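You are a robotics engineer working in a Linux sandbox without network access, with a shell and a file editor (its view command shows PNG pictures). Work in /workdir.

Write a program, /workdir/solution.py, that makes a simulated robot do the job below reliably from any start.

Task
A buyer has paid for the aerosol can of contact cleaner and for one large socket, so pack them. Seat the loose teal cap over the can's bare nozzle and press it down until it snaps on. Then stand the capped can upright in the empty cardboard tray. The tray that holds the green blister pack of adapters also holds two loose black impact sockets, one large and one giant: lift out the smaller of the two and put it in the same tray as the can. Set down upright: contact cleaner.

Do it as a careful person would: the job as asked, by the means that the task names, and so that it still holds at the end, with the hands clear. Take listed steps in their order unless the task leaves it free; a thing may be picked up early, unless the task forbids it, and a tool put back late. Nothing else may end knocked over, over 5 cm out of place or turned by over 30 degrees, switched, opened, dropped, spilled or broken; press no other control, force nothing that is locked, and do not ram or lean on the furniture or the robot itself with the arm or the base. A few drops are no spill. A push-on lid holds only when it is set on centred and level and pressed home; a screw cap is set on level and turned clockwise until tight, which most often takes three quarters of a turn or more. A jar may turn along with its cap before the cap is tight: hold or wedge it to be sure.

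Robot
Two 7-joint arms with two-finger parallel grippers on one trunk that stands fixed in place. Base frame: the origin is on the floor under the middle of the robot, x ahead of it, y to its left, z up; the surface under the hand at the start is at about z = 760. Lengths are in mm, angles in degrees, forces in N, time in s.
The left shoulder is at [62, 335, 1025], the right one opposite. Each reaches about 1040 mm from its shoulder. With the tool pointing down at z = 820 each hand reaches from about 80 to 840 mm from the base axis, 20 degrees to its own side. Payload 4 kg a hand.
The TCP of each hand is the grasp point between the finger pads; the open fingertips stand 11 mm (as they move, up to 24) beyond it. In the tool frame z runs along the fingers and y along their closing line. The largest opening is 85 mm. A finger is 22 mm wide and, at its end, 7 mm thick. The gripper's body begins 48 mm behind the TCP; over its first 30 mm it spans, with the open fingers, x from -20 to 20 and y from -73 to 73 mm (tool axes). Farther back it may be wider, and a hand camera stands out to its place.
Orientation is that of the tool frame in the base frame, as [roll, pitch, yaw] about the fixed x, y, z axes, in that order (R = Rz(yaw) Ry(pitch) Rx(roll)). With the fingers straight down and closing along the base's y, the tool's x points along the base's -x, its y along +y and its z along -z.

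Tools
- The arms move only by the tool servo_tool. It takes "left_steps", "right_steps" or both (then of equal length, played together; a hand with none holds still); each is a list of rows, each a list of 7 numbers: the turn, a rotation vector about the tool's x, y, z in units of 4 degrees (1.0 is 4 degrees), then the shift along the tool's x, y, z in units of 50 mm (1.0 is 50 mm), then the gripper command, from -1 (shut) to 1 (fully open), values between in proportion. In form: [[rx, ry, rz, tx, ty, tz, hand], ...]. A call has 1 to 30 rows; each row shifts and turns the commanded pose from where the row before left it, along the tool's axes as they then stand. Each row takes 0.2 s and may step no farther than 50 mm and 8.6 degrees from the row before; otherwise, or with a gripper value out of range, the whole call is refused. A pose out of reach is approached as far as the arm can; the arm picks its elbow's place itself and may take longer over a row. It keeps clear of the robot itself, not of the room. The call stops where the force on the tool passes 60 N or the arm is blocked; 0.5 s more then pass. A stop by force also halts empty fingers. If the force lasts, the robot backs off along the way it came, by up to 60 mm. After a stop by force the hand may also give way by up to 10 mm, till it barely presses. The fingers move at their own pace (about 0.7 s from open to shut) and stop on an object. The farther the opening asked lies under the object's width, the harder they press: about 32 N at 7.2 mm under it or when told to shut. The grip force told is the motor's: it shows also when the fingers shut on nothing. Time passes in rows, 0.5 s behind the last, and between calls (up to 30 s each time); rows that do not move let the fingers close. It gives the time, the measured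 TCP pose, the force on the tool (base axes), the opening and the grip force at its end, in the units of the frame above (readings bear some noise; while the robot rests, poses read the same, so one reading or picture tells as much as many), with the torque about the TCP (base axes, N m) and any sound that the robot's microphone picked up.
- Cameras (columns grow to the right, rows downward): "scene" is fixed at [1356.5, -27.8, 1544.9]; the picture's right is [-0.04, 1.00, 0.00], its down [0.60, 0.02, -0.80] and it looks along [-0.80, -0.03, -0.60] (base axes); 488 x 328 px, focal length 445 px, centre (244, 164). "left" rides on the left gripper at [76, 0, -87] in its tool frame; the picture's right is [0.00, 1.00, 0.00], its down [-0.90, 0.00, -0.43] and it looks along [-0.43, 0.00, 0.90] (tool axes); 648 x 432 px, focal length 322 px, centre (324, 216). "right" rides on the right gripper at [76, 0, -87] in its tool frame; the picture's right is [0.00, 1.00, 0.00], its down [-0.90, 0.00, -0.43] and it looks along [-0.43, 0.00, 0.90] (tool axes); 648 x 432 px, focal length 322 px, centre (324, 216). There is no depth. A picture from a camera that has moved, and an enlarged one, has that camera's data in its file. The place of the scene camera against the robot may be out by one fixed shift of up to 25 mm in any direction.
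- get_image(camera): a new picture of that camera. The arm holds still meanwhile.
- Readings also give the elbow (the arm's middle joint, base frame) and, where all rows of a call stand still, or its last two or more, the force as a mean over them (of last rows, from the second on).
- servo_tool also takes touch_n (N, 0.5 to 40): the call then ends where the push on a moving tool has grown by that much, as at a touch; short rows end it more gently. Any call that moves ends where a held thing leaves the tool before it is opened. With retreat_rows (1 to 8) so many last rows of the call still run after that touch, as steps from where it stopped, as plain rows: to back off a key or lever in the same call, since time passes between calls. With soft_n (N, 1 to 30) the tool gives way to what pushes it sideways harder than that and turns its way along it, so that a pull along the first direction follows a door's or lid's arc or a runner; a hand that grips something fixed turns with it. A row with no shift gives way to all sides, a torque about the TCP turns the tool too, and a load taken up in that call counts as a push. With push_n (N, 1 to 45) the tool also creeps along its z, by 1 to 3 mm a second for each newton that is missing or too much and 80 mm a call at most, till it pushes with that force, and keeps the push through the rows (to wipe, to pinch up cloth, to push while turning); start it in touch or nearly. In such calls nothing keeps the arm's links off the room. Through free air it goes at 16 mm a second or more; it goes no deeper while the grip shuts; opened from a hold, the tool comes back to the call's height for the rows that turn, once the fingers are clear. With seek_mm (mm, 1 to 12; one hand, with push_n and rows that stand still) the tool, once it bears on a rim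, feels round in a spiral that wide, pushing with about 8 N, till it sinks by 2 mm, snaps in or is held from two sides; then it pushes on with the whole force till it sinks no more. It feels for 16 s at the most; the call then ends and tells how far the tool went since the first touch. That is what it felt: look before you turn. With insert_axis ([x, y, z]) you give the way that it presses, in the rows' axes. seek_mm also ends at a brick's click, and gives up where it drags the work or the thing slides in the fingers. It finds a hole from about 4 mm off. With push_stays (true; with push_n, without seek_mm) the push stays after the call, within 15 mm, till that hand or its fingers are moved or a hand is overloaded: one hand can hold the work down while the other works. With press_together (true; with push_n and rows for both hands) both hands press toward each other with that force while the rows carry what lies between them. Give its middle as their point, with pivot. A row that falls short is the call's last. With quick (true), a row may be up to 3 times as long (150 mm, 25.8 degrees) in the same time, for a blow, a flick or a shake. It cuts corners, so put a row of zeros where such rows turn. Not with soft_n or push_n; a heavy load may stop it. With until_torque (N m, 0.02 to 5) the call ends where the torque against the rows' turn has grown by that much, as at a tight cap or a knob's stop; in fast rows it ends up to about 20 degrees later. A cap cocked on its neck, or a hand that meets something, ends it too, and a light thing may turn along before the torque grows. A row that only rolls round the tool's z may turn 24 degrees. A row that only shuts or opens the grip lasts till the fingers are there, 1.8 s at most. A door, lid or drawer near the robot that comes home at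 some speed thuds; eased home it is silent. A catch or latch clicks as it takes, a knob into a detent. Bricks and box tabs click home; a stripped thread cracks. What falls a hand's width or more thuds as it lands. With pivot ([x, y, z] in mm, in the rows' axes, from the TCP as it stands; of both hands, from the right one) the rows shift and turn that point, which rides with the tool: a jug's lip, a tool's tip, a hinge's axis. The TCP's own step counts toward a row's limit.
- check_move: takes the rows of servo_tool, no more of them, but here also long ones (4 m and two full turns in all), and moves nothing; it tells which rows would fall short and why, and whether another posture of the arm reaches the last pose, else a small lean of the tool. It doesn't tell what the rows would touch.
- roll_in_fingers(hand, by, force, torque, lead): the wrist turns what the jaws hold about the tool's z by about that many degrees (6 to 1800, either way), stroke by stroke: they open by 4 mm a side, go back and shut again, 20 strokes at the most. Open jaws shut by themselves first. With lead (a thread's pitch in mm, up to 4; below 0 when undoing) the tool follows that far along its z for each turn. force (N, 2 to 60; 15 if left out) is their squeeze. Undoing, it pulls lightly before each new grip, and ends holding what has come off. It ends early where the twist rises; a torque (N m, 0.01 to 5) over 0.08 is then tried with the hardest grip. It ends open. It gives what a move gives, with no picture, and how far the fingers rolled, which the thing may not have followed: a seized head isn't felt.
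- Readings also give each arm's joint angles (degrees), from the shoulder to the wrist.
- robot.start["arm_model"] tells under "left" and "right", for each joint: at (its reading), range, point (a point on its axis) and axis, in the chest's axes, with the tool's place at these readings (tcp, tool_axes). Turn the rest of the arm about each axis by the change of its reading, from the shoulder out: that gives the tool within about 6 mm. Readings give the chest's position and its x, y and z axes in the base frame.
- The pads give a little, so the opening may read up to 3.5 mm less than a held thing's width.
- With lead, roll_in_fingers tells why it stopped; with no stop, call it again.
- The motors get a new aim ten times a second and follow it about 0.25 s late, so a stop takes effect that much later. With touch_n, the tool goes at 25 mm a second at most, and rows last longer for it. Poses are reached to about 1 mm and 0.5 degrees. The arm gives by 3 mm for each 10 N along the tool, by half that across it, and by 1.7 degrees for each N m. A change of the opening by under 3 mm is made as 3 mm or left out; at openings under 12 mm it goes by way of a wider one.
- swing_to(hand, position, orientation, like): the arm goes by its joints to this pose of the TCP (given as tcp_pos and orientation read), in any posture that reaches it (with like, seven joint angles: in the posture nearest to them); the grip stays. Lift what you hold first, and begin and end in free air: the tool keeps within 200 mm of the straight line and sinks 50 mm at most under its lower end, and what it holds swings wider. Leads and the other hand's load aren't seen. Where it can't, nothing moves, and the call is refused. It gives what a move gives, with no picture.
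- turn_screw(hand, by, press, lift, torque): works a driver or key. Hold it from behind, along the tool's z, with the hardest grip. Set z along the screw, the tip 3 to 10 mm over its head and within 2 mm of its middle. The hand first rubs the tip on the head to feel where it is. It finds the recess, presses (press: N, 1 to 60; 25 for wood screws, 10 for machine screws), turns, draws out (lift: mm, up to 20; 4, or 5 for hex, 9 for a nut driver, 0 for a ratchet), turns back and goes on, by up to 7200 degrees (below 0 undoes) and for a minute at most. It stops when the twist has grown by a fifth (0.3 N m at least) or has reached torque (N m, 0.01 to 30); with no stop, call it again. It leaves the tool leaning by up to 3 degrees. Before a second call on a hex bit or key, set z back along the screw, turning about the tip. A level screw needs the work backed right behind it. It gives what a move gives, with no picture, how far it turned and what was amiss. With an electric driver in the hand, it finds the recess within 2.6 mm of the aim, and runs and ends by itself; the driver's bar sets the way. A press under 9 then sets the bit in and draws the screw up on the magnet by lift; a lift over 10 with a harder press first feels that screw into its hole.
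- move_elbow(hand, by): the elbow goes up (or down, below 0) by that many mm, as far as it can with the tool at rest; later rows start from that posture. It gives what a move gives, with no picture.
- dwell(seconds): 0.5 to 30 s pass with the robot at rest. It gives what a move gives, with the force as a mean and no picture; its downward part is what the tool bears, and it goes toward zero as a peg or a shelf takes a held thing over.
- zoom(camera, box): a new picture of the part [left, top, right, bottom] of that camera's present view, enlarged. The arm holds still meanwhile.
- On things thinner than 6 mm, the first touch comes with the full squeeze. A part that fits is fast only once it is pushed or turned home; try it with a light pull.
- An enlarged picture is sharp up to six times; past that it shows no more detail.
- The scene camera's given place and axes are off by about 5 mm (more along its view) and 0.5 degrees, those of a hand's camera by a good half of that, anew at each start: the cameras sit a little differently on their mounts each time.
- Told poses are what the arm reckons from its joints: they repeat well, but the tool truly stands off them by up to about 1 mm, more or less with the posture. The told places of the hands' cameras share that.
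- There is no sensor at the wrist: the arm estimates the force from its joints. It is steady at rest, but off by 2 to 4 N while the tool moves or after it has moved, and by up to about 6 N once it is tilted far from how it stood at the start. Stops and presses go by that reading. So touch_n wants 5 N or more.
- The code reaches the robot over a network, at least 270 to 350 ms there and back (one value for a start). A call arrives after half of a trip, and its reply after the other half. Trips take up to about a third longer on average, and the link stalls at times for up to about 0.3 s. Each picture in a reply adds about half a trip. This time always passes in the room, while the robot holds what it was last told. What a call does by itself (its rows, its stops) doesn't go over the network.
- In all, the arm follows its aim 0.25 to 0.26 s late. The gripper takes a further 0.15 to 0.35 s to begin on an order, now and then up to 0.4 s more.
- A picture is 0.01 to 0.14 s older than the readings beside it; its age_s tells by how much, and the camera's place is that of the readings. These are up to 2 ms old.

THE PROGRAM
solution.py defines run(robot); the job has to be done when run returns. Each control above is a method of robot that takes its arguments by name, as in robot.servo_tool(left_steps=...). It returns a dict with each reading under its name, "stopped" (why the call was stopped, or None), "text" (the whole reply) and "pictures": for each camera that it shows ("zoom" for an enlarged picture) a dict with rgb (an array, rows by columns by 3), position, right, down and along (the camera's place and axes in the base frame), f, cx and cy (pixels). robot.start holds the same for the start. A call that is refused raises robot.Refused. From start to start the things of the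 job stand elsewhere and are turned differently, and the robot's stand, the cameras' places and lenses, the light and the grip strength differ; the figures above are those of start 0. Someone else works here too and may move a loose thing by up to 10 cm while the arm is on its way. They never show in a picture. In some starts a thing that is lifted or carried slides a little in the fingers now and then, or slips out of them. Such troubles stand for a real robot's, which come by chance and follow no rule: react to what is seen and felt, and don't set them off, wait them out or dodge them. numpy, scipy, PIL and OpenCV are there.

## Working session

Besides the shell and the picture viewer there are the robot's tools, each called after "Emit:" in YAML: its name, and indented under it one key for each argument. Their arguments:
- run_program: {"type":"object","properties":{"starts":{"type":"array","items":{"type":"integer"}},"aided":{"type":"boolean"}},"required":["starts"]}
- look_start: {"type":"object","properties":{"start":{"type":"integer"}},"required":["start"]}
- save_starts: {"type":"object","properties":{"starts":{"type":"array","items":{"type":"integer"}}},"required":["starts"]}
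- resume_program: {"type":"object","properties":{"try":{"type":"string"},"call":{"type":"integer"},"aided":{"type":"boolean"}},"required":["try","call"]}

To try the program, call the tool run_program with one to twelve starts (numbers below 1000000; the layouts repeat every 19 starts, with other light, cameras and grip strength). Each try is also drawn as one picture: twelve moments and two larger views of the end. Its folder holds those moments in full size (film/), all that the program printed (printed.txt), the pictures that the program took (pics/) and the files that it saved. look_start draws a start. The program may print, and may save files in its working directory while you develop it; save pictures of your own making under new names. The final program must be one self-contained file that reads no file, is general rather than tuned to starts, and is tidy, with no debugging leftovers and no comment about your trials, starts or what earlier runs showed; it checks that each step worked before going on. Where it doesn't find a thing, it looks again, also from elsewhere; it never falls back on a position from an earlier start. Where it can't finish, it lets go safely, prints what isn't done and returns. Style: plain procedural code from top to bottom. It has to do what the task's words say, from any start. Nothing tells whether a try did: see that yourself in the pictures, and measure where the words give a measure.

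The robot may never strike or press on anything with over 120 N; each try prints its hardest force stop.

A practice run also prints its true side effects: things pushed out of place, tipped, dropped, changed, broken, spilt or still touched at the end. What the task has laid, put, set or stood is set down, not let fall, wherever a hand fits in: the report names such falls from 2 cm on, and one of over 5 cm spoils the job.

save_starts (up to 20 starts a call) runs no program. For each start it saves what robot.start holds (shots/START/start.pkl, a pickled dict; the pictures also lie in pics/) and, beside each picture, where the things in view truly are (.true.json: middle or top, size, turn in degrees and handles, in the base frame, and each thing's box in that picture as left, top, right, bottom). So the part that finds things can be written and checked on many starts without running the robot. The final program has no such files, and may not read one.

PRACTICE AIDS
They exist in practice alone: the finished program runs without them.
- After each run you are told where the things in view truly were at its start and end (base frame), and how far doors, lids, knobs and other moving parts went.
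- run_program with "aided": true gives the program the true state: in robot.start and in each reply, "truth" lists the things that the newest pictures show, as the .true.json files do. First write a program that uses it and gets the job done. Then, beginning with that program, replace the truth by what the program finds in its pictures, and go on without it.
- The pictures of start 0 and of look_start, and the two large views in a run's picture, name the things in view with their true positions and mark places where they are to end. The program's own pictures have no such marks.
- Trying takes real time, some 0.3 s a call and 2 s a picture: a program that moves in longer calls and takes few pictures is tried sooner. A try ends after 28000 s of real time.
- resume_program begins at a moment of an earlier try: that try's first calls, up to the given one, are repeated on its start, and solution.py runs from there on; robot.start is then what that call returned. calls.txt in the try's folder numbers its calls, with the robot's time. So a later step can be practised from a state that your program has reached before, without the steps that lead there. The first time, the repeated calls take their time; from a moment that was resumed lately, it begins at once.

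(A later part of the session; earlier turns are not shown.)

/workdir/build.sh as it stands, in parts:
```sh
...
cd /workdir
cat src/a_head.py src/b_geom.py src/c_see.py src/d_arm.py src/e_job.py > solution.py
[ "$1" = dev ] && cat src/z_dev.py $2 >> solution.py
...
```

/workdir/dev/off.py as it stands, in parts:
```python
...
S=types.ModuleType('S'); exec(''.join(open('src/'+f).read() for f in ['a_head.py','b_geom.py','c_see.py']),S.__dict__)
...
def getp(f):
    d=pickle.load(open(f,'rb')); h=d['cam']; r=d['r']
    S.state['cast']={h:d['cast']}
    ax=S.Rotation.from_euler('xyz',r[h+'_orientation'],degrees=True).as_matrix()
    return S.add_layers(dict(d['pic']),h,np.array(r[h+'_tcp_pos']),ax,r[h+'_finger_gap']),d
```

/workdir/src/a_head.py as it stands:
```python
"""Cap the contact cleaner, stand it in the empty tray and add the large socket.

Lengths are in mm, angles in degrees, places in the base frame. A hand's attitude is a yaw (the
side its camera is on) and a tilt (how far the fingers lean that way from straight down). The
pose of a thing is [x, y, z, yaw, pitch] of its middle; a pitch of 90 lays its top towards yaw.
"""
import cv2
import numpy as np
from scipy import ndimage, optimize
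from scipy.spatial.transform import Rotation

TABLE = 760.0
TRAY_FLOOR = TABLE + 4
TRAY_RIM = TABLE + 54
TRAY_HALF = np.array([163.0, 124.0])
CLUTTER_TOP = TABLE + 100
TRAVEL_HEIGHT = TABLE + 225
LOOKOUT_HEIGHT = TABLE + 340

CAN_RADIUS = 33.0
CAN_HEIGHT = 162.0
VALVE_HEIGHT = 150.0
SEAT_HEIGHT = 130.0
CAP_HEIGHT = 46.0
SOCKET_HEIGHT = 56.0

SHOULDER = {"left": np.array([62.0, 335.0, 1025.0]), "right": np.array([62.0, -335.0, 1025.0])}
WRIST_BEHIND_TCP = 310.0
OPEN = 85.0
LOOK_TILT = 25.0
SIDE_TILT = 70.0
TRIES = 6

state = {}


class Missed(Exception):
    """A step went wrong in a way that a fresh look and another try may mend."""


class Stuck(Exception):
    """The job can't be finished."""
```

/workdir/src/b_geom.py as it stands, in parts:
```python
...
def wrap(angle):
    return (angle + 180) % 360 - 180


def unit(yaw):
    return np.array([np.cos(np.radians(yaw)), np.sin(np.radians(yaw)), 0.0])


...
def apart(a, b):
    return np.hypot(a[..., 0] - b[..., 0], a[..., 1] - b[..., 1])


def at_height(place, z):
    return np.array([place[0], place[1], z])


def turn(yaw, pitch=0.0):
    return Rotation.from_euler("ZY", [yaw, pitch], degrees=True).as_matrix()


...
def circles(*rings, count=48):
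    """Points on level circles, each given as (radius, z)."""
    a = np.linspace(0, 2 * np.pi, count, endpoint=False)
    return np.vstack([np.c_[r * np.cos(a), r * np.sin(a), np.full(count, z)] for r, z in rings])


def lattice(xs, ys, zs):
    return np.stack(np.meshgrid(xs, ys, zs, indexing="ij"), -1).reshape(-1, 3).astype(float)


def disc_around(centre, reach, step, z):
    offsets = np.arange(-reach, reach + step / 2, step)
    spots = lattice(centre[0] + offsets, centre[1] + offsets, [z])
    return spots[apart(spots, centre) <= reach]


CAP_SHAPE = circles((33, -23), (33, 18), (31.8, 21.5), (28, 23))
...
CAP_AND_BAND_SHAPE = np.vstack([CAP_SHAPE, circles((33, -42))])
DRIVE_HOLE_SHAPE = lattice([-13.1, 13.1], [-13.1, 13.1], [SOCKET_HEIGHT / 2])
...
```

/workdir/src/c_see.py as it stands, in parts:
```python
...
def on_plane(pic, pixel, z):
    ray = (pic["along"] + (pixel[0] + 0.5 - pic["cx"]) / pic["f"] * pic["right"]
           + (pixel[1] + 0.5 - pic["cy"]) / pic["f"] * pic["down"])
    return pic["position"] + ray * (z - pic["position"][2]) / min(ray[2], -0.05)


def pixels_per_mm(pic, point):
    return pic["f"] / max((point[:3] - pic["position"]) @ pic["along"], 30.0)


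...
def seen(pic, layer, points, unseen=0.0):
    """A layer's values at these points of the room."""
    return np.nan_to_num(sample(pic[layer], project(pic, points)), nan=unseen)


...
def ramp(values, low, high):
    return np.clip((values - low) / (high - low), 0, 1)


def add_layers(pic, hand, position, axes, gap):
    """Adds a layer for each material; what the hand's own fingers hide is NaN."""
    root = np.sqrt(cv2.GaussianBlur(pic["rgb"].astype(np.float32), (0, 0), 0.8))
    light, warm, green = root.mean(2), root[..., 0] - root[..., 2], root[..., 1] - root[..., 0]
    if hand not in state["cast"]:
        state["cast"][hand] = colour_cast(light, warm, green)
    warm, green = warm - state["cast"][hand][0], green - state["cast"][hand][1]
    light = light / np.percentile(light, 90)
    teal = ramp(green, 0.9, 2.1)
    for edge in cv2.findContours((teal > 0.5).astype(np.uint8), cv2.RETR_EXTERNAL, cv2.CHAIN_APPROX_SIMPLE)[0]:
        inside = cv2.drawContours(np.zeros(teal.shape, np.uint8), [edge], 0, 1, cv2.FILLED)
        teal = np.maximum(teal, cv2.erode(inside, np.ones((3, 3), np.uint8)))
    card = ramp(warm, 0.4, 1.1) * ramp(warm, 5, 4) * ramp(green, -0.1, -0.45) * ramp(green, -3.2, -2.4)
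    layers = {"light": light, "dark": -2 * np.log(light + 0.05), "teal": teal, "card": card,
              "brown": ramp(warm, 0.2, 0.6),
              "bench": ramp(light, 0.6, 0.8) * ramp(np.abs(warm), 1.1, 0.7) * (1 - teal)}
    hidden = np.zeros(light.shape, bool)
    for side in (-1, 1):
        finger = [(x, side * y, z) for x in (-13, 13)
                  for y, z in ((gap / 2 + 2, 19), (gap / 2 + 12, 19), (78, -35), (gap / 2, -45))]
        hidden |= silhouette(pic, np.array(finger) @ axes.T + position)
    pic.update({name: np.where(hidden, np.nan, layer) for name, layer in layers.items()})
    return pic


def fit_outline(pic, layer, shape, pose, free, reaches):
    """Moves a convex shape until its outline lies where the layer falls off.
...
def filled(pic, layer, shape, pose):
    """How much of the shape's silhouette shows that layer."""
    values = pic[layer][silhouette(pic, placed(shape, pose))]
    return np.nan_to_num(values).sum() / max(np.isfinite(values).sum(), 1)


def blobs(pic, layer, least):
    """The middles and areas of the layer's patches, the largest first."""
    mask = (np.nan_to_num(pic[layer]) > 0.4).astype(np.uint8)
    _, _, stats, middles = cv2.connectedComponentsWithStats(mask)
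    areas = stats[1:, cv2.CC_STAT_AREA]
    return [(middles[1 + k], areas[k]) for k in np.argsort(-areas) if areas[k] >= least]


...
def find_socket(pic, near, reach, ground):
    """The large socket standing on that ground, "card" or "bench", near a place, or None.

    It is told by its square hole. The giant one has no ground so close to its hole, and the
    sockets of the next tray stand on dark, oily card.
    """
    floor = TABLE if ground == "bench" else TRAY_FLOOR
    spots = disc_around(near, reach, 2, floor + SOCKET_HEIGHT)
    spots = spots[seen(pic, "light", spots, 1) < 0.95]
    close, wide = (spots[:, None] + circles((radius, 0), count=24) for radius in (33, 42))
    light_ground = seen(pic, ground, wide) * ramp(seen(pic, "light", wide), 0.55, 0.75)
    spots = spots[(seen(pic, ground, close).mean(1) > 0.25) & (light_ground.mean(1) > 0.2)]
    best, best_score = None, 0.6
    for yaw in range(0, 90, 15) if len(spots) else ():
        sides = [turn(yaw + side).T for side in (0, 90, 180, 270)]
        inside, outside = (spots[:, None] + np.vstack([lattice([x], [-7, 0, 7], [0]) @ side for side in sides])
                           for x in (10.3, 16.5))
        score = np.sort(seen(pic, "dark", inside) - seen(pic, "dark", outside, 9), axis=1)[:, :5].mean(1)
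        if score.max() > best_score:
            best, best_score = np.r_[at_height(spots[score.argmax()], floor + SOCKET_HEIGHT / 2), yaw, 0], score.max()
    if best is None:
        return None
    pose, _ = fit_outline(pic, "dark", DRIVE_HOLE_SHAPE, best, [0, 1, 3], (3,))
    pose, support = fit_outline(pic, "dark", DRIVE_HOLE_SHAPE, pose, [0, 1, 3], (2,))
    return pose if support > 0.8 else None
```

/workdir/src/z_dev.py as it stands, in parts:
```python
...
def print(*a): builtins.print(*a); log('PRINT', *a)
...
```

View /tmp/a.png

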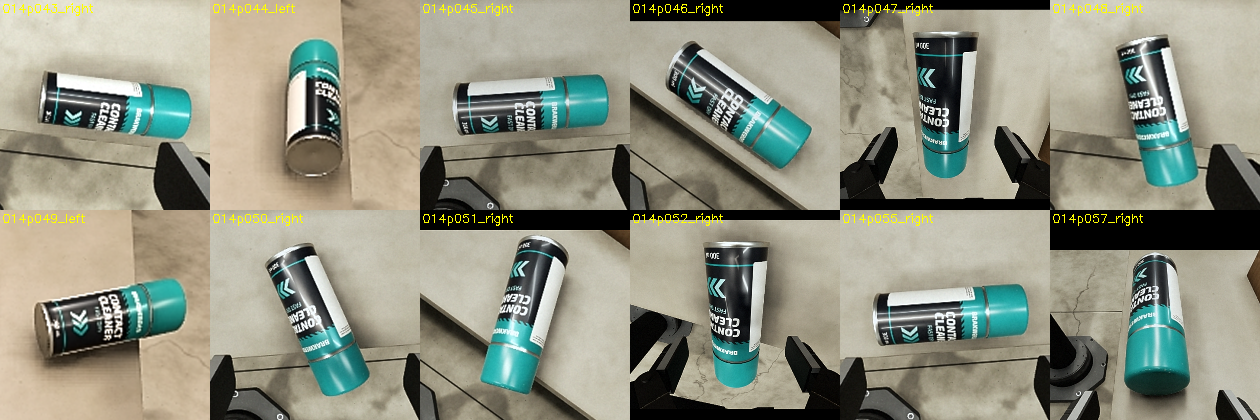

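```bash
cd /workdir && python - <<'E'
p='src/b_geom.py'; s=open(p).read()
s=s.replace('''DRIVE_HOLE_SHAPE''','''CAN_SHAPE = np.vstack([CAP_SHAPE + [0, 0, 65], circles((33, -88))])
SOCKET_SHAPE = circles((30, -28), (30, 0), (29, 28))
DRIVE_HOLE_SHAPE''',1)
open(p,'w').write(s)
p='src/c_see.py'; s=open(p).read()
s=s.replace('''              "brown": ramp(warm, 0.2, 0.6),
''','''              "brown": ramp(warm, 0.2, 0.6), "black": black, "paint": np.maximum(black, teal),
''').replace('''    layers = {"light"''','''    black = ramp(light, 0.8, 0.6) * ramp(warm, 0.9, 0.4)
    layers = {"light"''')
s+='''

def best_fit(pic, layer, shape, guesses):
    """The pose that the outline confirms best after starting from each guess, and that support."""
    fits = [fit_outline(pic, layer, shape, guess, [0, 1, 3] if guess[4] else [0, 1], (16, 8, 4, 2, 1))
            for guess in guesses]
    return max(fits, key=lambda fit: fit[1])


def resting_poses(place, floor, radius, height):
    """A round thing at that place: on its end, and on its side in every direction."""
    return ([np.r_[at_height(place, floor + height / 2), 0, 0]]
            + [np.r_[at_height(place, floor + radius), yaw, 90] for yaw in range(0, 180, 30)])


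def find_loose_cap(pic):
    """The cap on the bench, whichever way up, or None. Upside down it shows its dark inner wall."""
    for middle, area in blobs(pic, "teal", 200)[:4]:
        place = on_plane(pic, middle, TABLE + 30)
        if 2000 < area / pixels_per_mm(pic, place) ** 2 < 7500:
            pose, support = best_fit(pic, "teal", CAP_SHAPE, resting_poses(place, TABLE, CAN_RADIUS, CAP_HEIGHT))
            if support > 0.55 and filled(pic, "teal", CAP_SHAPE, pose) > 0.8:
                if not pose[4] and np.median(seen(pic, "light", pose[:3] + circles((29.5, CAP_HEIGHT / 2)))) < 0.62:
                    pose[4] = 180
                return pose
    return None


def find_lying_can(pic):
    """The capped can on its side, from its teal end and the black band at its foot, or None."""
    band = lattice([-78, -74], [-15, 0, 15], [27])
    for middle, area in blobs(pic, "teal", 200)[:4]:
        end = on_plane(pic, middle, TABLE + CAN_RADIUS)
        guesses = [np.r_[end - 58 * unit(yaw), yaw, 90] for yaw in range(0, 360, 10)]
        guesses.sort(key=lambda pose: filled(pic, "paint", CAN_SHAPE, pose)
                     + seen(pic, "black", pose[:3] + band @ turn(pose[3]).T).mean())
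        pose, support = best_fit(pic, "paint", CAN_SHAPE, guesses[-4:])
        cap = np.r_[pose[:3] + 65 * unit(pose[3]), pose[3:]]
        if support > 0.45 and filled(pic, "teal", CAP_SHAPE, cap) > 0.85:
            return pose
    return None


def find_loose_socket(pic, near, reach, floor):
    """A lone black thing of the large socket's size near a place, whichever way up, or None."""
    spots = disc_around(near, reach, 6, floor + 30)
    score = (seen(pic, "black", spots[:, None] + circles((8, 0), (22, 0), count=8)).mean(1)
             - seen(pic, "black", spots[:, None] + circles((52, 0), count=16), 0.5).mean(1))
    for _ in range(3):
        place = spots[score.argmax()]
        if score.max() < 0.45:
            break
        pose, support = best_fit(pic, "dark", SOCKET_SHAPE, resting_poses(place, floor, 30, SOCKET_HEIGHT))
        if support > 0.55 and filled(pic, "black", SOCKET_SHAPE, pose) > 0.7:
            return pose if pose[4] else np.r_[pose[:4], 180]
        score[apart(spots, place) < 45] = 0
    return None
'''
open(p,'w').write(s)
E
cat > dev/t4.py <<'E'
from off import *
bf=S.best_fit; last=[]
def spy(pic,layer,shape,g):
    fits=[S.fit_outline(pic,layer,shape,x,[0,1,3] if x[4] else [0,1],(16,8,4,2,1)) for x in g]
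    b=max(fits,key=lambda f:f[1]); o=[s for p,s in fits if p[4]!=b[0][4] or abs(S.wrap(2*(p[3]-b[0][3])))>40]
    last.append('%.2f/%.2f'%(b[1],max(o+[0]))); return b
S.best_fit=spy
def rep(f,n,p,d,extra=''):
    T=d['T'][n]; s='None' if p is None else 'e%.0f p%d a%.0f'%(S.apart(p,T['c']),p[4],S.wrap(2*(p[3]-T['yaw']-90))/2 if p[4]==90 else 0)
    print(f[5:8],f[-14:-8].strip('/_'),'T%d'%T['tilt'],s,' '.join(last),extra,end=' | '); last.clear()
which=sys.argv[1]
for f in sys.argv[2:]:
    pic,d=getp(f)
    if which=='lid':
        p=S.find_loose_cap(pic); rep(f,'lid',p,d,'' if p is None or p[4]==90 else 'L%.2f'%np.median(S.seen(pic,'light',p[:3]+S.circles((29.5,23)))))
    if which=='can': rep(f,'can',S.find_lying_can(pic),d)
    if which=='sock':
        c=d['T']['sock']['c']; rep(f,'sock',S.find_loose_socket(pic,np.array([510,-200]),420,760) if c[1]<0 else S.find_loose_socket(pic,c,120,764),d)
print()
E
python dev/t4.py lid runs/014_start4/p0{0,1,2}*.pkl; echo; python dev/t4.py can runs/014_start4/p0{38,39,4,5}*.pkl; echo;  python dev/t4.py sock runs/011_start13/p00*.pkl runs/012_start13/p00*.pkl runs/010_start1/p0{4[2-9],5}*.pkl
```

```text
014 p001 T0 e18 p90 a-6 0.65/0.63  | 014 p002_r T0 e2 p0 a0 0.98/0.45 L0.82 | 014 p003_r T0 None 0.43/0.41  | 014 p004_r T0 e3 p0 a0 0.98/0.70 L0.89 | 014 p005 T0 e6 p0 a0 1.00/0.94 L0.95 | 014 p006_r T0 e3 p0 a0 1.00/0.37 L0.72 | 014 p007_r T0 e2 p0 a0 0.68/0.42 L0.83 | 014 p008_r T0 None 0.44/0.43  | 014 p009_r T90 e3 p90 a0 1.00/0.87  | 014 p010 T90 e7 p90 a-2 1.00/0.82  | 014 p011_r T90 e3 p90 a1 0.98/0.36  | 014 p012_r T90 e2 p90 a3 0.88/0.47  | 014 p013_r T90 e4 p90 a-2 0.74/0.49  | 014 p014_r T180 e5 p0 a0 0.89/0.66 L0.74 | 014 p015 T180 e3 p0 a0 1.00/0.92 L0.68 | 014 p016_r T180 e3 p180 a0 1.00/0.42 L0.44 | 014 p017_r T180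 e3 p0 a0 0.73/0.42 L0.69 | 014 p018_r T180 e4 p0 a0 0.67/0.50 L0.67 | 014 p019_r T90 e1 p90 a-1 0.97/0.70  | 014 p020 T90 e11 p90 a2 1.00/0.79  | 014 p021_r T90 e1 p90 a0 0.89/0.41  | 014 p022_r T90 e1 p90 a2 0.79/0.43  | 014 p023_r T90 e5 p90 a-2 0.73/0.52  | 014 p024_r T0 e2 p0 a0 0.98/0.54 L0.89 | 014 p025 T0 e5 p0 a0 1.00/0.88 L0.99 | 014 p026_r T0 e3 p0 a0 1.00/0.38 L0.74 | 014 p027_r T0 e2 p0 a0 0.69/0.37 L0.83 | 014 p028_r T0 e2 p0 a0 0.97/0.52 L0.88 | 014 p029_r T0 e2 p0 a0 0.86/0.50 L0.88 | 

014 p038_r T0 None 0.32/0.00  | 014 p039 T0 e52 p90 a-58 0.47/0.00  | 014 p040_r T0 None 0.17/0.12  | 014 p041_r T0 None 0.26/0.20  | 014 p042_r T0 None 0.24/0.16  | 014 p043_r T90 e13 p90 a-0 0.50/0.00  | 014 p044 T90 None 0.80/0.00  | 014 p045_r T90 e6 p90 a-0 0.56/0.23  | 014 p046_r T90 e6 p90 a0 0.56/0.15  | 014 p047_r T90 None 0.46/0.00 0.34/0.00 0.46/0.00  | 014 p048_r T90 e6 p90 a-0 0.53/0.31  | 014 p049 T90 e9 p90 a5 0.72/0.00  | 014 p050_r T90 None 0.29/0.00 0.22/0.16 0.33/0.12  | 014 p051_r T90 e7 p90 a-1 0.48/0.25  | 014 p052_r T90 None 0.57/0.33 0.18/0.16 0.51/0.14  | 014 p053_r T90 e6 p90 a-0 0.50/0.00  | 014 p054 T90 None 0.68/0.00  | 014 p055_r T90 e6 p90 a-0 0.56/0.24  | 014 p056_r T90 e6 p90 a1 0.56/0.18  | 014 p057_r T90 None 0.28/0.20 0.24/0.19 0.23/0.00  | 014 p058_r T0 None 0.32/0.00  | 014 p059 T0 e52 p90 a-60 0.47/0.00  | 

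011 p001 T92 e8 p90 a3 0.65/0.56  | 011 p002_r T92 e4 p90 a-88 0.63/0.60  | 011 p003_r T92 e3 p90 a-6 0.73/0.61  | 011 p004_r T92 e3 p90 a5 0.75/0.73  | 011 p005_r T92 e4 p90 a-88 0.62/0.62  | 011 p006_r T92 e4 p90 a-88 0.63/0.62  | 011 p007_r T92 e3 p90 a2 0.67/0.62  | 011 p008_r T92 e9 p90 a89 0.68/0.66  | 011 p009_r T92 None 0.47/0.42 0.50/0.42 0.47/0.41  | 012 p001_r T92 e1 p90 a3 0.78/0.70  | 012 p002 T92 e10 p90 a-3 0.88/0.62  | 012 p003_r T92 e3 p90 a-4 0.77/0.68  | 012 p004_r T92 e2 p90 a-3 0.80/0.72  | 010 p042 T0 None 0.42/0.38 0.50/0.47 0.45/0.39  | 010 p043 T0 e3 p180 a0 0.59/0.43  | 010 p044 T0 e10 p90 a-30 0.64/0.62  | 010 p045 T0 None 0.53/0.49 0.49/0.47 0.41/0.38  | 010 p046 T0 e2 p180 a0 0.59/0.48  | 010 p047 T0 e1 p180 a0 0.71/0.47  | 010 p048_r T0 e1 p180 a0 1.00/0.50  | 010 p049_r T0 e0 p180 a0 1.00/0.46  | 010 p050_r T0 e0 p180 a0 1.00/0.33  | 010 p051_r T92 e2 p90 a-5 0.79/0.73  | 010 p052 T92 e2 p90 a2 0.74/0.57  | 010 p053_r T92 e4 p90 a-3 0.56/0.46  | 010 p054 T92 e3 p90 a2 0.75/0.57  | 010 p055_r T92 e432 p180 a0 0.49/0.38 0.72/0.50  | 010 p056 T92 e2 p90 a1 0.73/0.63  | 010 p057_r T92 e2 p90 a-0 0.71/0.63  | 010 p058 T92 e2 p90 a3 0.74/0.65  | 
```

```bash
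cd /workdir && python - <<'E'
p='src/b_geom.py'; s=open(p).read()
s=s.replace('''CAN_SHAPE = np.vstack([CAP_SHAPE + [0, 0, 65], circles((33, -88))])
''','').replace("circles((30, -28), (30, 0), (29, 28))","circles((29, -28), (30, -27), (30, -2), (29, 27), (28, 28))")
open(p,'w').write(s)
p='src/c_see.py'; s=open(p).read()
s=s.replace(''', "black": black, "paint": np.maximum(black, teal),''',''', "shade": -light ** 2, "black": ramp(light, 0.8, 0.6) * ramp(warm, 0.9, 0.4),''').replace('''    black = ramp(light, 0.8, 0.6) * ramp(warm, 0.9, 0.4)
''','')
a=s.index("def find_lying_can"); b=s.index("def find_loose_socket")
s=s[:a]+'''def find_lying_can(pic):
    """The cap of the capped can that lies on its side, or None. A black band marks the can's foot."""
    band = lattice([-143, -138], [-15, 0, 15], [29])
    for middle, _ in blobs(pic, "teal", 200)[:3]:
        end = on_plane(pic, middle, TABLE + CAN_RADIUS)
        guesses = [np.r_[end + 9 * unit(yaw), yaw, 90] for yaw in range(0, 360, 20)]
        fits = [fit_outline(pic, "teal", CAP_AND_BAND_SHAPE, guess, [0, 1, 3], (16, 8, 4, 3)) for guess in guesses]
        scores = [min(support, seen(pic, "black", pose[:3] + band @ turn(pose[3]).T).mean()) for pose, support in fits]
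        pose = fits[np.argmax(scores)][0]
        print('[%.2f %.2f]'%(max(scores),filled(pic, "teal", CAP_SHAPE, pose)),end='')
        if max(scores) > 0.55 and filled(pic, "teal", CAP_SHAPE, pose) > 0.85:
            return pose
    return None


'''+s[b:]
s=s.replace('best_fit(pic, "dark", SOCKET','best_fit(pic, "shade", SOCKET')
open(p,'w').write(s)
E
sed -i "s/rep(f,'can',S.find_lying_can(pic),d)/rep(f,'lid',S.find_lying_can(pic),d); print(end='')/; s/S.wrap(2\*(p\[3\]-T\['yaw'\]-90))\/2 if/(S.wrap(2*(p[3]-T['yaw']-90))\/2 if which!='can' else p[3]) if/" dev/t4.py
python dev/t4.py can runs/014_start4/p0{38,39,4,5}*.pkl; echo;  python dev/t4.py sock runs/011_start13/p00*.pkl runs/012_start13/p00*.pkl runs/010_start1/p0{4[2-9],5}*.pkl
```

```text
[0.36 0.99]014 p038_r T0 None   | [0.33 0.98]014 p039 T0 None   | [0.21 0.96]014 p040_r T0 None   | [0.25 0.99]014 p041_r T0 None   | [0.27 0.99]014 p042_r T0 None   | [0.63 0.93]014 p043_r T90 e0 p90 a268   | [0.60 0.60]014 p044 T90 None   | [0.70 0.90]014 p045_r T90 e1 p90 a269   | [0.47 0.92][0.21 0.15]014 p046_r T90 None   | [0.58 0.78][0.17 0.10][0.15 0.04]014 p047_r T90 None   | [0.69 0.95]014 p048_r T90 e2 p90 a205   | [0.56 0.90]014 p049 T90 e5 p90 a197   | [0.67 0.91]014 p050_r T90 e1 p90 a199   | [0.64 0.93]014 p051_r T90 e1 p90 a201   | [0.60 0.79][0.13 0.10][0.15 0.00]014 p052_r T90 None   | [0.60 0.94]014 p053_r T90 e1 p90 a268   | [0.60 0.60]014 p054 T90 None   | [0.69 0.92]014 p055_r T90 e1 p90 a269   | [0.44 0.92][0.21 0.15]014 p056_r T90 None   | [0.54 0.96][0.23 0.20][0.00 0.13]014 p057_r T90 None   | [0.36 0.99]014 p058_r T0 None   | [0.33 0.98]014 p059 T0 None   | 

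011 p001 T92 e9 p90 a2 1.00/0.67  | 011 p002_r T92 e3 p90 a-2 0.89/0.64  | 011 p003_r T92 e3 p90 a-3 0.72/0.68  | 011 p004_r T92 e2 p90 a2 0.88/0.75  | 011 p005_r T92 e3 p90 a-0 0.83/0.76  | 011 p006_r T92 e2 p90 a-0 0.82/0.75  | 011 p007_r T92 e3 p90 a0 0.83/0.70  | 011 p008_r T92 e3 p90 a-2 0.84/0.62  | 011 p009_r T92 e4 p90 a-2 0.62/0.39  | 012 p001_r T92 e1 p90 a0 0.91/0.62  | 012 p002 T92 e10 p90 a-0 0.86/0.57  | 012 p003_r T92 e0 p90 a89 0.82/0.77  | 012 p004_r T92 e2 p90 a-1 0.81/0.78  | 010 p042 T0 None 0.25/0.24 0.48/0.46 0.41/0.33  | 010 p043 T0 None 0.50/0.40 0.48/0.38 0.29/0.20  | 010 p044 T0 None 0.36/0.33 0.54/0.52 0.47/0.38  | 010 p045 T0 None 0.39/0.37 0.46/0.46 0.42/0.33  | 010 p046 T0 None 0.45/0.42 0.50/0.39 0.29/0.19  | 010 p047 T0 e1 p180 a0 1.00/0.44  | 010 p048_r T0 e1 p180 a0 1.00/0.56  | 010 p049_r T0 e0 p180 a0 1.00/0.47  | 010 p050_r T0 e0 p180 a0 1.00/0.39  | 010 p051_r T92 e1 p90 a-3 1.00/0.71  | 010 p052 T92 e2 p90 a1 0.88/0.86  | 010 p053_r T92 e2 p90 a-3 0.78/0.43  | 010 p054 T92 e3 p90 a2 0.87/0.82  | 010 p055_r T92 None 0.44/0.30 0.51/0.31 0.42/0.38  | 010 p056 T92 e3 p90 a2 0.87/0.82  | 010 p057_r T92 e1 p90 a-3 1.00/0.65  | 010 p058 T92 e4 p90 a3 0.81/0.80  | 
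```

```bash
cd /workdir && wc -l src/*.py && cat build.sh && cat src/a_head.py src/b_geom.py
```

```text
   44 src/a_head.py
   78 src/b_geom.py
  312 src/c_see.py
  244 src/d_arm.py
  327 src/e_job.py
   52 src/z_dev.py
 1057 total
#!/bin/bash
cd /workdir
cat src/a_head.py src/b_geom.py src/c_see.py src/d_arm.py src/e_job.py > solution.py
[ "$1" = dev ] && cat src/z_dev.py $2 >> solution.py
python -m py_compile solution.py && wc -l solution.py; rm -rf __pycache__
"""Cap the contact cleaner, stand it in the empty tray and add the large socket.

Lengths are in mm, angles in degrees, places in the base frame. A hand's attitude is a yaw (the
side its camera is on) and a tilt (how far the fingers lean that way from straight down). The
pose of a thing is [x, y, z, yaw, pitch] of its middle; a pitch of 90 lays its top towards yaw.
"""
import cv2
import numpy as np
from scipy import ndimage, optimize
from scipy.spatial.transform import Rotation

TABLE = 760.0
TRAY_FLOOR = TABLE + 4
TRAY_RIM = TABLE + 54
TRAY_HALF = np.array([163.0, 124.0])
CLUTTER_TOP = TABLE + 100
TRAVEL_HEIGHT = TABLE + 225
LOOKOUT_HEIGHT = TABLE + 340

CAN_RADIUS = 33.0
CAN_HEIGHT = 162.0
VALVE_HEIGHT = 150.0
SEAT_HEIGHT = 130.0
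CAP_HEIGHT = 46.0
SOCKET_HEIGHT = 56.0

SHOULDER = {"left": np.array([62.0, 335.0, 1025.0]), "right": np.array([62.0, -335.0, 1025.0])}
WRIST_BEHIND_TCP = 310.0
OPEN = 85.0
LOOK_TILT = 25.0
SIDE_TILT = 70.0
TRIES = 6

state = {}


class Missed(Exception):
    """A step went wrong in a way that a fresh look and another try may mend."""


class Stuck(Exception):
    """The job can't be finished."""


# ---------------------------------------------------------------- geometry

def wrap(angle):
    return (angle + 180) % 360 - 180


def unit(yaw):
    return np.array([np.cos(np.radians(yaw)), np.sin(np.radians(yaw)), 0.0])


def heading(hand, place):
    return np.degrees(np.arctan2(place[1] - SHOULDER[hand][1], place[0] - SHOULDER[hand][0]))


def apart(a, b):
    return np.hypot(a[..., 0] - b[..., 0], a[..., 1] - b[..., 1])


def at_height(place, z):
    return np.array([place[0], place[1], z])


def turn(yaw, pitch=0.0):
    return Rotation.from_euler("ZY", [yaw, pitch], degrees=True).as_matrix()


def tool_axes(yaw, tilt):
    return turn(yaw, -tilt) @ np.diag([1.0, -1.0, -1.0])


def placed(shape, pose):
    return shape @ turn(pose[3], pose[4]).T + pose[:3]


def circles(*rings, count=48):
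    """Points on level circles, each given as (radius, z)."""
    a = np.linspace(0, 2 * np.pi, count, endpoint=False)
    return np.vstack([np.c_[r * np.cos(a), r * np.sin(a), np.full(count, z)] for r, z in rings])


def lattice(xs, ys, zs):
    return np.stack(np.meshgrid(xs, ys, zs, indexing="ij"), -1).reshape(-1, 3).astype(float)


def disc_around(centre, reach, step, z):
    offsets = np.arange(-reach, reach + step / 2, step)
    spots = lattice(centre[0] + offsets, centre[1] + offsets, [z])
    return spots[apart(spots, centre) <= reach]


CAP_SHAPE = circles((33, -23), (33, 18), (31.8, 21.5), (28, 23))
SQUEEZED_CAP_SHAPE = CAP_SHAPE * [0.97, 0.97, 1]
CAP_AND_BAND_SHAPE = np.vstack([CAP_SHAPE, circles((33, -42))])
SOCKET_SHAPE = circles((29, -28), (30, -27), (30, -2), (29, 27), (28, 28))
DRIVE_HOLE_SHAPE = lattice([-13.1, 13.1], [-13.1, 13.1], [SOCKET_HEIGHT / 2])
TRAY_SHAPE = lattice([-TRAY_HALF[0], TRAY_HALF[0]], [-TRAY_HALF[1], TRAY_HALF[1]], [-27, 27])
GRIPPER_SHAPE = np.vstack([lattice([-11, 11], [-54, 54], [17, -20]),
                           lattice([-20, 20], [-73, -40, 40, 73], [-30, -55, -85]),
                           lattice([-55, 65, 101], [-20, 0, 20], [-80, -118]),
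                           circles((45, -100), (45, -140), (45, -180), count=12)])


def wrist_reach(hand, position, yaw, tilt):
    """How far the wrist is from the shoulder with the tool at this pose."""
    return np.linalg.norm(position - WRIST_BEHIND_TCP * tool_axes(yaw, tilt)[:, 2] - SHOULDER[hand])


def room_beside_can(can, position, yaw, tilt):
    """The least distance between the standing can and the gripper at this pose."""
    body = GRIPPER_SHAPE @ tool_axes(yaw, tilt).T + position
    return np.maximum(apart(body, can) - CAN_RADIUS, body[:, 2] - TRAY_FLOOR - SEAT_HEIGHT - CAP_HEIGHT).min()


def outside_tray(tray, place):
    """How far a place lies outside the tray's rim; below zero inside it."""
    return (np.abs(turn(tray[3]).T @ (place[:3] - tray[:3]))[:2] - TRAY_HALF).max()
```

```bash
cd /workdir && cat src/c_see.py
```

```text
# ---------------------------------------------------------------- pictures

def project(pic, points):
    d = np.asarray(points, float) - pic["position"]
    depth = np.maximum(d @ pic["along"], 1.0)
    return np.stack([pic["cx"] - 0.5 + pic["f"] * (d @ pic["right"]) / depth,
                     pic["cy"] - 0.5 + pic["f"] * (d @ pic["down"]) / depth], -1)


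def on_plane(pic, pixel, z):
    ray = (pic["along"] + (pixel[0] + 0.5 - pic["cx"]) / pic["f"] * pic["right"]
           + (pixel[1] + 0.5 - pic["cy"]) / pic["f"] * pic["down"])
    return pic["position"] + ray * (z - pic["position"][2]) / min(ray[2], -0.05)


def pixels_per_mm(pic, point):
    return pic["f"] / max((point[:3] - pic["position"]) @ pic["along"], 30.0)


def sample(image, pixels):
    return ndimage.map_coordinates(image, [pixels[..., 1], pixels[..., 0]], order=1, cval=np.nan)


def seen(pic, layer, points, unseen=0.0):
    """A layer's values at these points of the room."""
    return np.nan_to_num(sample(pic[layer], project(pic, points)), nan=unseen)


def silhouette(pic, points):
    mask = np.zeros(pic["rgb"].shape[:2], np.uint8)
    hull = cv2.convexHull(np.clip(project(pic, points), -5000, 5000).round().astype(np.int32))
    return cv2.fillConvexPoly(mask, hull, 1) > 0


def colour_cast(light, warm, green):
    """The camera's tint, from the grey bench that fills much of the picture."""
    grey = (light > np.median(light)) & (np.abs(warm) < 2.6)
    level = np.percentile(warm[grey], 25)
    for _ in range(6):
        bench = grey & (np.abs(warm - level) < 0.35)
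        level = np.median(warm[bench])
    return level, np.median(green[bench])


def ramp(values, low, high):
    return np.clip((values - low) / (high - low), 0, 1)


def add_layers(pic, hand, position, axes, gap):
    """Adds a layer for each material; what the hand's own fingers hide is NaN."""
    root = np.sqrt(cv2.GaussianBlur(pic["rgb"].astype(np.float32), (0, 0), 0.8))
    light, warm, green = root.mean(2), root[..., 0] - root[..., 2], root[..., 1] - root[..., 0]
    if hand not in state["cast"]:
        state["cast"][hand] = colour_cast(light, warm, green)
    warm, green = warm - state["cast"][hand][0], green - state["cast"][hand][1]
    light = light / np.percentile(light, 90)
    teal = ramp(green, 0.9, 2.1)
    for edge in cv2.findContours((teal > 0.5).astype(np.uint8), cv2.RETR_EXTERNAL, cv2.CHAIN_APPROX_SIMPLE)[0]:
        inside = cv2.drawContours(np.zeros(teal.shape, np.uint8), [edge], 0, 1, cv2.FILLED)
        teal = np.maximum(teal, cv2.erode(inside, np.ones((3, 3), np.uint8)))
    card = ramp(warm, 0.4, 1.1) * ramp(warm, 5, 4) * ramp(green, -0.1, -0.45) * ramp(green, -3.2, -2.4)
    layers = {"light": light, "dark": -2 * np.log(light + 0.05), "teal": teal, "card": card,
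              "brown": ramp(warm, 0.2, 0.6), "shade": -light ** 2, "black": ramp(light, 0.8, 0.6) * ramp(warm, 0.9, 0.4),
              "bench": ramp(light, 0.6, 0.8) * ramp(np.abs(warm), 1.1, 0.7) * (1 - teal)}
    hidden = np.zeros(light.shape, bool)
    for side in (-1, 1):
        finger = [(x, side * y, z) for x in (-13, 13)
                  for y, z in ((gap / 2 + 2, 19), (gap / 2 + 12, 19), (78, -35), (gap / 2, -45))]
        hidden |= silhouette(pic, np.array(finger) @ axes.T + position)
    pic.update({name: np.where(hidden, np.nan, layer) for name, layer in layers.items()})
    return pic


def fit_outline(pic, layer, shape, pose, free, reaches):
    """Moves a convex shape until its outline lies where the layer falls off.

    free lists the entries of the pose that may change, reaches how far each round searches.
    Returns the pose and the share of the whole outline that the picture confirms.
    """
    pose = np.array(pose, float)
    for reach in reaches:
        scale = pixels_per_mm(pic, pose)
        pixels = project(pic, placed(shape, pose))
        hull = cv2.convexHull(pixels.astype(np.float32), returnPoints=False)[:, 0]
        hull = np.append(hull, hull[0])
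        run = np.append(0, np.cumsum(np.linalg.norm(np.diff(pixels[hull], axis=0), axis=1)))
        stations = np.linspace(0, run[-1], 120, endpoint=False)
        body = np.stack([np.interp(stations, run, shape[hull, k]) for k in range(3)], -1)
        pixels = project(pic, placed(body, pose))
        along = np.roll(pixels, -1, 0) - np.roll(pixels, 1, 0)
        outward = np.c_[along[:, 1], -along[:, 0]] / np.linalg.norm(along, axis=1)[:, None]
        span = reach * scale + 2
        offsets = np.arange(-span - 1.5, span + 1.5, 0.5)
        profile = sample(pic[layer], pixels[:, None] + offsets[:, None] * outward[:, None])
        fall = np.nan_to_num(profile[:, :-6] - profile[:, 6:])
        offsets = offsets[3:-3]
        best = np.argmax(fall * (1 - 0.3 * np.abs(offsets) / span), axis=1)
        found = fall.max(1) > 0.12
        if found.sum() < 15:
            return pose, 0.0
        edges = (pixels + offsets[best, None] * outward)[found]

        def misfit(values):
            pose[free] = values
            return ((project(pic, placed(body[found], pose)) - edges) * outward[found]).sum(1)

        solved = optimize.least_squares(misfit, pose[free], loss="cauchy", f_scale=span / 4)
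        errors = misfit(solved.x)
    return pose, np.sum(np.abs(errors) < span / 2) / len(stations)


def filled(pic, layer, shape, pose):
    """How much of the shape's silhouette shows that layer."""
    values = pic[layer][silhouette(pic, placed(shape, pose))]
    return np.nan_to_num(values).sum() / max(np.isfinite(values).sum(), 1)


def blobs(pic, layer, least):
    """The middles and areas of the layer's patches, the largest first."""
    mask = (np.nan_to_num(pic[layer]) > 0.4).astype(np.uint8)
    _, _, stats, middles = cv2.connectedComponentsWithStats(mask)
    areas = stats[1:, cv2.CC_STAT_AREA]
    return [(middles[1 + k], areas[k]) for k in np.argsort(-areas) if areas[k] >= least]


def room_on(pic, layer, points, own=None):
    """How far these points lie inside (above zero) or outside the layer, as seen from above.

    own is the outline of a thing that stands there and doesn't count as in the way.
    """
    clear = np.nan_to_num(pic[layer]) > 0.5
    if own is not None:
        clear |= silhouette(pic, own)
    clear = cv2.medianBlur(clear.astype(np.uint8), 5)
    depth = cv2.distanceTransform(clear, cv2.DIST_L2, 5) - cv2.distanceTransform(1 - clear, cv2.DIST_L2, 5)
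    scale = pixels_per_mm(pic, points.reshape(-1, 3).mean(0))
    return np.nan_to_num(sample(depth, project(pic, points))) / scale


# ---------------------------------------------------------------- finding the things

def find_cap(pic, floor):
    """The level cap whose rim is at that height, or None."""
    z = floor + CAP_HEIGHT / 2
    best, best_support = None, 0.55
    for middle, area in blobs(pic, "teal", 200)[:6]:
        guess = np.r_[on_plane(pic, middle, z), 0, 0]
        if not 0.6 < area / max(silhouette(pic, placed(CAP_SHAPE, guess)).sum(), 1) < 2.2:
            continue
        pose, _ = fit_outline(pic, "teal", CAP_SHAPE, guess, [0, 1], (30, 15))
        pose, support = fit_outline(pic, "teal", CAP_SHAPE, pose, [0, 1, 2], (6, 3))
        right_size = abs(pose[2] - z) < 0.1 * (pic["position"][2] - z)
        if right_size and support > best_support and filled(pic, "teal", CAP_SHAPE, pose) > 0.8:
            best, best_support = np.r_[on_plane(pic, project(pic, pose[:3]), z), 0, 0], support
    return best


def find_held_cap(pic, shape, expected):
    """The cap between the fingers, at its expected pose or slid down from there, or None."""
    teal, visible = np.nan_to_num(pic["teal"]) > 0.5, np.isfinite(pic["teal"])

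    def overlap(pose):
        mask = silhouette(pic, placed(shape, pose)) & visible
        return (mask & teal).sum() / max((mask | teal).sum(), 1)

    guess = max((expected - [0, 0, slide, 0, 0] for slide in range(0, 90, 5)), key=overlap)
    pose, support = fit_outline(pic, "teal", shape, guess, [0, 1, 2, 4], (10, 6, 3, 2))
    return pose if support > 0.3 and overlap(pose) > 0.6 else None


def find_bare_can(pic):
    """The foot of the standing can, from the teal band under its steel shoulder, or None."""
    front, around = np.linspace(-60, 60, 9), [0, 90, 180, 270]
    best, best_score = None, 0.5
    for middle, _ in blobs(pic, "teal", 15)[:12]:
        spots = disc_around(on_plane(pic, middle, TABLE + 118), 51, 3, TABLE)
        toward = np.arctan2(pic["position"][1] - spots[:, 1], pic["position"][0] - spots[:, 0])

        def arc(layer, radius, height, angles):
            a = toward[:, None] + np.radians(angles)
            ring = np.stack([radius * np.cos(a), radius * np.sin(a), np.full(a.shape, height)], -1)
            return seen(pic, layer, spots[:, None] + ring, 0.5).mean(1)

        score = (arc("teal", 33, 122, front) - arc("teal", 31, 135, front) - arc("teal", 33, 80, front)
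                 - arc("teal", 44, 120, [-90, 90]) - arc("teal", 12, VALVE_HEIGHT, around)
                 + 0.5 * arc("light", 4, CAN_HEIGHT, around) - 0.5 * arc("light", 33, 6, front))
        if score.max() > best_score:
            best, best_score = spots[score.argmax()], score.max()
    return best


def find_valve(pic, near):
    """The foot of the can, from the bright ring round its nozzle seen from above, or None."""
    for reach, step in ((50, 1.0), (1.5, 0.25)):
        spots = disc_around(near, reach, step, TABLE + VALVE_HEIGHT)
        groove, ring, dome = (seen(pic, "light", spots[:, None] + circles((r, 0), count=24))
                              for r in (12.4, 14.8, 18.5))
        score = np.median(np.minimum(ring - groove, ring - dome), axis=1) + (ring - groove).mean(1) / 4
        near = spots[score.argmax()]
    return at_height(near, TABLE) if score.max() > 0.12 else None


def find_tray(pic, near, reach, least_bare):
    """The cardboard tray within reach of a place that shows this share of bare card, or None."""
    floor = lattice(np.linspace(-150, 150, 11), np.linspace(-112, 112, 11), [0])
    border = np.vstack([lattice([-195, 195], np.linspace(-100, 100, 5), [0]),
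                        lattice(np.linspace(-140, 140, 7), [-150, 150], [0])])
    spots = disc_around(near, reach, 12, (TABLE + TRAY_RIM) / 2)
    best, best_support = None, 0.5
    for yaw in range(-90, 90, 15):
        score = (seen(pic, "card", spots[:, None] + floor @ turn(yaw).T, 0.3).mean(1)
                 - 0.3 * seen(pic, "card", spots[:, None] + border @ turn(yaw).T, 0.5).mean(1))
        guess = np.r_[spots[score.argmax()], yaw, 0]
        pose, support = fit_outline(pic, "card", TRAY_SHAPE, guess, [0, 1, 3], (45, 25, 15, 8, 6))
        if support > best_support and filled(pic, "card", TRAY_SHAPE, pose) > least_bare:
            best, best_support = pose, support
    return best


def find_pack(pic):
    """The middle of the green blister pack, or None."""
    for middle, area in blobs(pic, "teal", 500)[:1]:
        place = on_plane(pic, middle, TABLE + 80)
        if area / pixels_per_mm(pic, place) ** 2 > 7000:
            return place
    return None


def find_socket(pic, near, reach, ground):
    """The large socket standing on that ground, "card" or "bench", near a place, or None.

    It is told by its square hole. The giant one has no ground so close to its hole, and the
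    sockets of the next tray stand on dark, oily card.
    """
    floor = TABLE if ground == "bench" else TRAY_FLOOR
    spots = disc_around(near, reach, 2, floor + SOCKET_HEIGHT)
    spots = spots[seen(pic, "light", spots, 1) < 0.95]
    close, wide = (spots[:, None] + circles((radius, 0), count=24) for radius in (33, 42))
    light_ground = seen(pic, ground, wide) * ramp(seen(pic, "light", wide), 0.55, 0.75)
    spots = spots[(seen(pic, ground, close).mean(1) > 0.25) & (light_ground.mean(1) > 0.2)]
    best, best_score = None, 0.6
    for yaw in range(0, 90, 15) if len(spots) else ():
        sides = [turn(yaw + side).T for side in (0, 90, 180, 270)]
        inside, outside = (spots[:, None] + np.vstack([lattice([x], [-7, 0, 7], [0]) @ side for side in sides])
                           for x in (10.3, 16.5))
        score = np.sort(seen(pic, "dark", inside) - seen(pic, "dark", outside, 9), axis=1)[:, :5].mean(1)
        if score.max() > best_score:
            best, best_score = np.r_[at_height(spots[score.argmax()], floor + SOCKET_HEIGHT / 2), yaw, 0], score.max()
    if best is None:
        return None
    pose, _ = fit_outline(pic, "dark", DRIVE_HOLE_SHAPE, best, [0, 1, 3], (3,))
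    pose, support = fit_outline(pic, "dark", DRIVE_HOLE_SHAPE, pose, [0, 1, 3], (2,))
    return pose if support > 0.8 else None




def best_fit(pic, layer, shape, guesses):
    """The pose that the outline confirms best after starting from each guess, and that support."""
    fits = [fit_outline(pic, layer, shape, guess, [0, 1, 3] if guess[4] else [0, 1], (16, 8, 4, 2, 1))
            for guess in guesses]
    return max(fits, key=lambda fit: fit[1])


def resting_poses(place, floor, radius, height):
    """A round thing at that place: on its end, and on its side in every direction."""
    return ([np.r_[at_height(place, floor + height / 2), 0, 0]]
            + [np.r_[at_height(place, floor + radius), yaw, 90] for yaw in range(0, 180, 30)])


def find_loose_cap(pic):
    """The cap on the bench, whichever way up, or None. Upside down it shows its dark inner wall."""
    for middle, area in blobs(pic, "teal", 200)[:4]:
        place = on_plane(pic, middle, TABLE + 30)
        if 2000 < area / pixels_per_mm(pic, place) ** 2 < 7500:
            pose, support = best_fit(pic, "teal", CAP_SHAPE, resting_poses(place, TABLE, CAN_RADIUS, CAP_HEIGHT))
            if support > 0.55 and filled(pic, "teal", CAP_SHAPE, pose) > 0.8:
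                if not pose[4] and np.median(seen(pic, "light", pose[:3] + circles((29.5, CAP_HEIGHT / 2)))) < 0.62:
                    pose[4] = 180
                return pose
    return None


def find_lying_can(pic):
    """The cap of the capped can that lies on its side, or None. A black band marks the can's foot."""
    band = lattice([-143, -138], [-15, 0, 15], [29])
    for middle, _ in blobs(pic, "teal", 200)[:3]:
        end = on_plane(pic, middle, TABLE + CAN_RADIUS)
        guesses = [np.r_[end + 9 * unit(yaw), yaw, 90] for yaw in range(0, 360, 20)]
        fits = [fit_outline(pic, "teal", CAP_AND_BAND_SHAPE, guess, [0, 1, 3], (16, 8, 4, 3)) for guess in guesses]
        scores = [min(support, seen(pic, "black", pose[:3] + band @ turn(pose[3]).T).mean()) for pose, support in fits]
        pose = fits[np.argmax(scores)][0]
        print('[%.2f %.2f]'%(max(scores),filled(pic, "teal", CAP_SHAPE, pose)),end='')
        if max(scores) > 0.55 and filled(pic, "teal", CAP_SHAPE, pose) > 0.85:
            return pose
    return None


def find_loose_socket(pic, near, reach, floor):
    """A lone black thing of the large socket's size near a place, whichever way up, or None."""
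    spots = disc_around(near, reach, 6, floor + 30)
    score = (seen(pic, "black", spots[:, None] + circles((8, 0), (22, 0), count=8)).mean(1)
             - seen(pic, "black", spots[:, None] + circles((52, 0), count=16), 0.5).mean(1))
    for _ in range(3):
        place = spots[score.argmax()]
        if score.max() < 0.45:
            break
        pose, support = best_fit(pic, "shade", SOCKET_SHAPE, resting_poses(place, floor, 30, SOCKET_HEIGHT))
        if support > 0.55 and filled(pic, "black", SOCKET_SHAPE, pose) > 0.7:
            return pose if pose[4] else np.r_[pose[:4], 180]
        score[apart(spots, place) < 45] = 0
    return None
```

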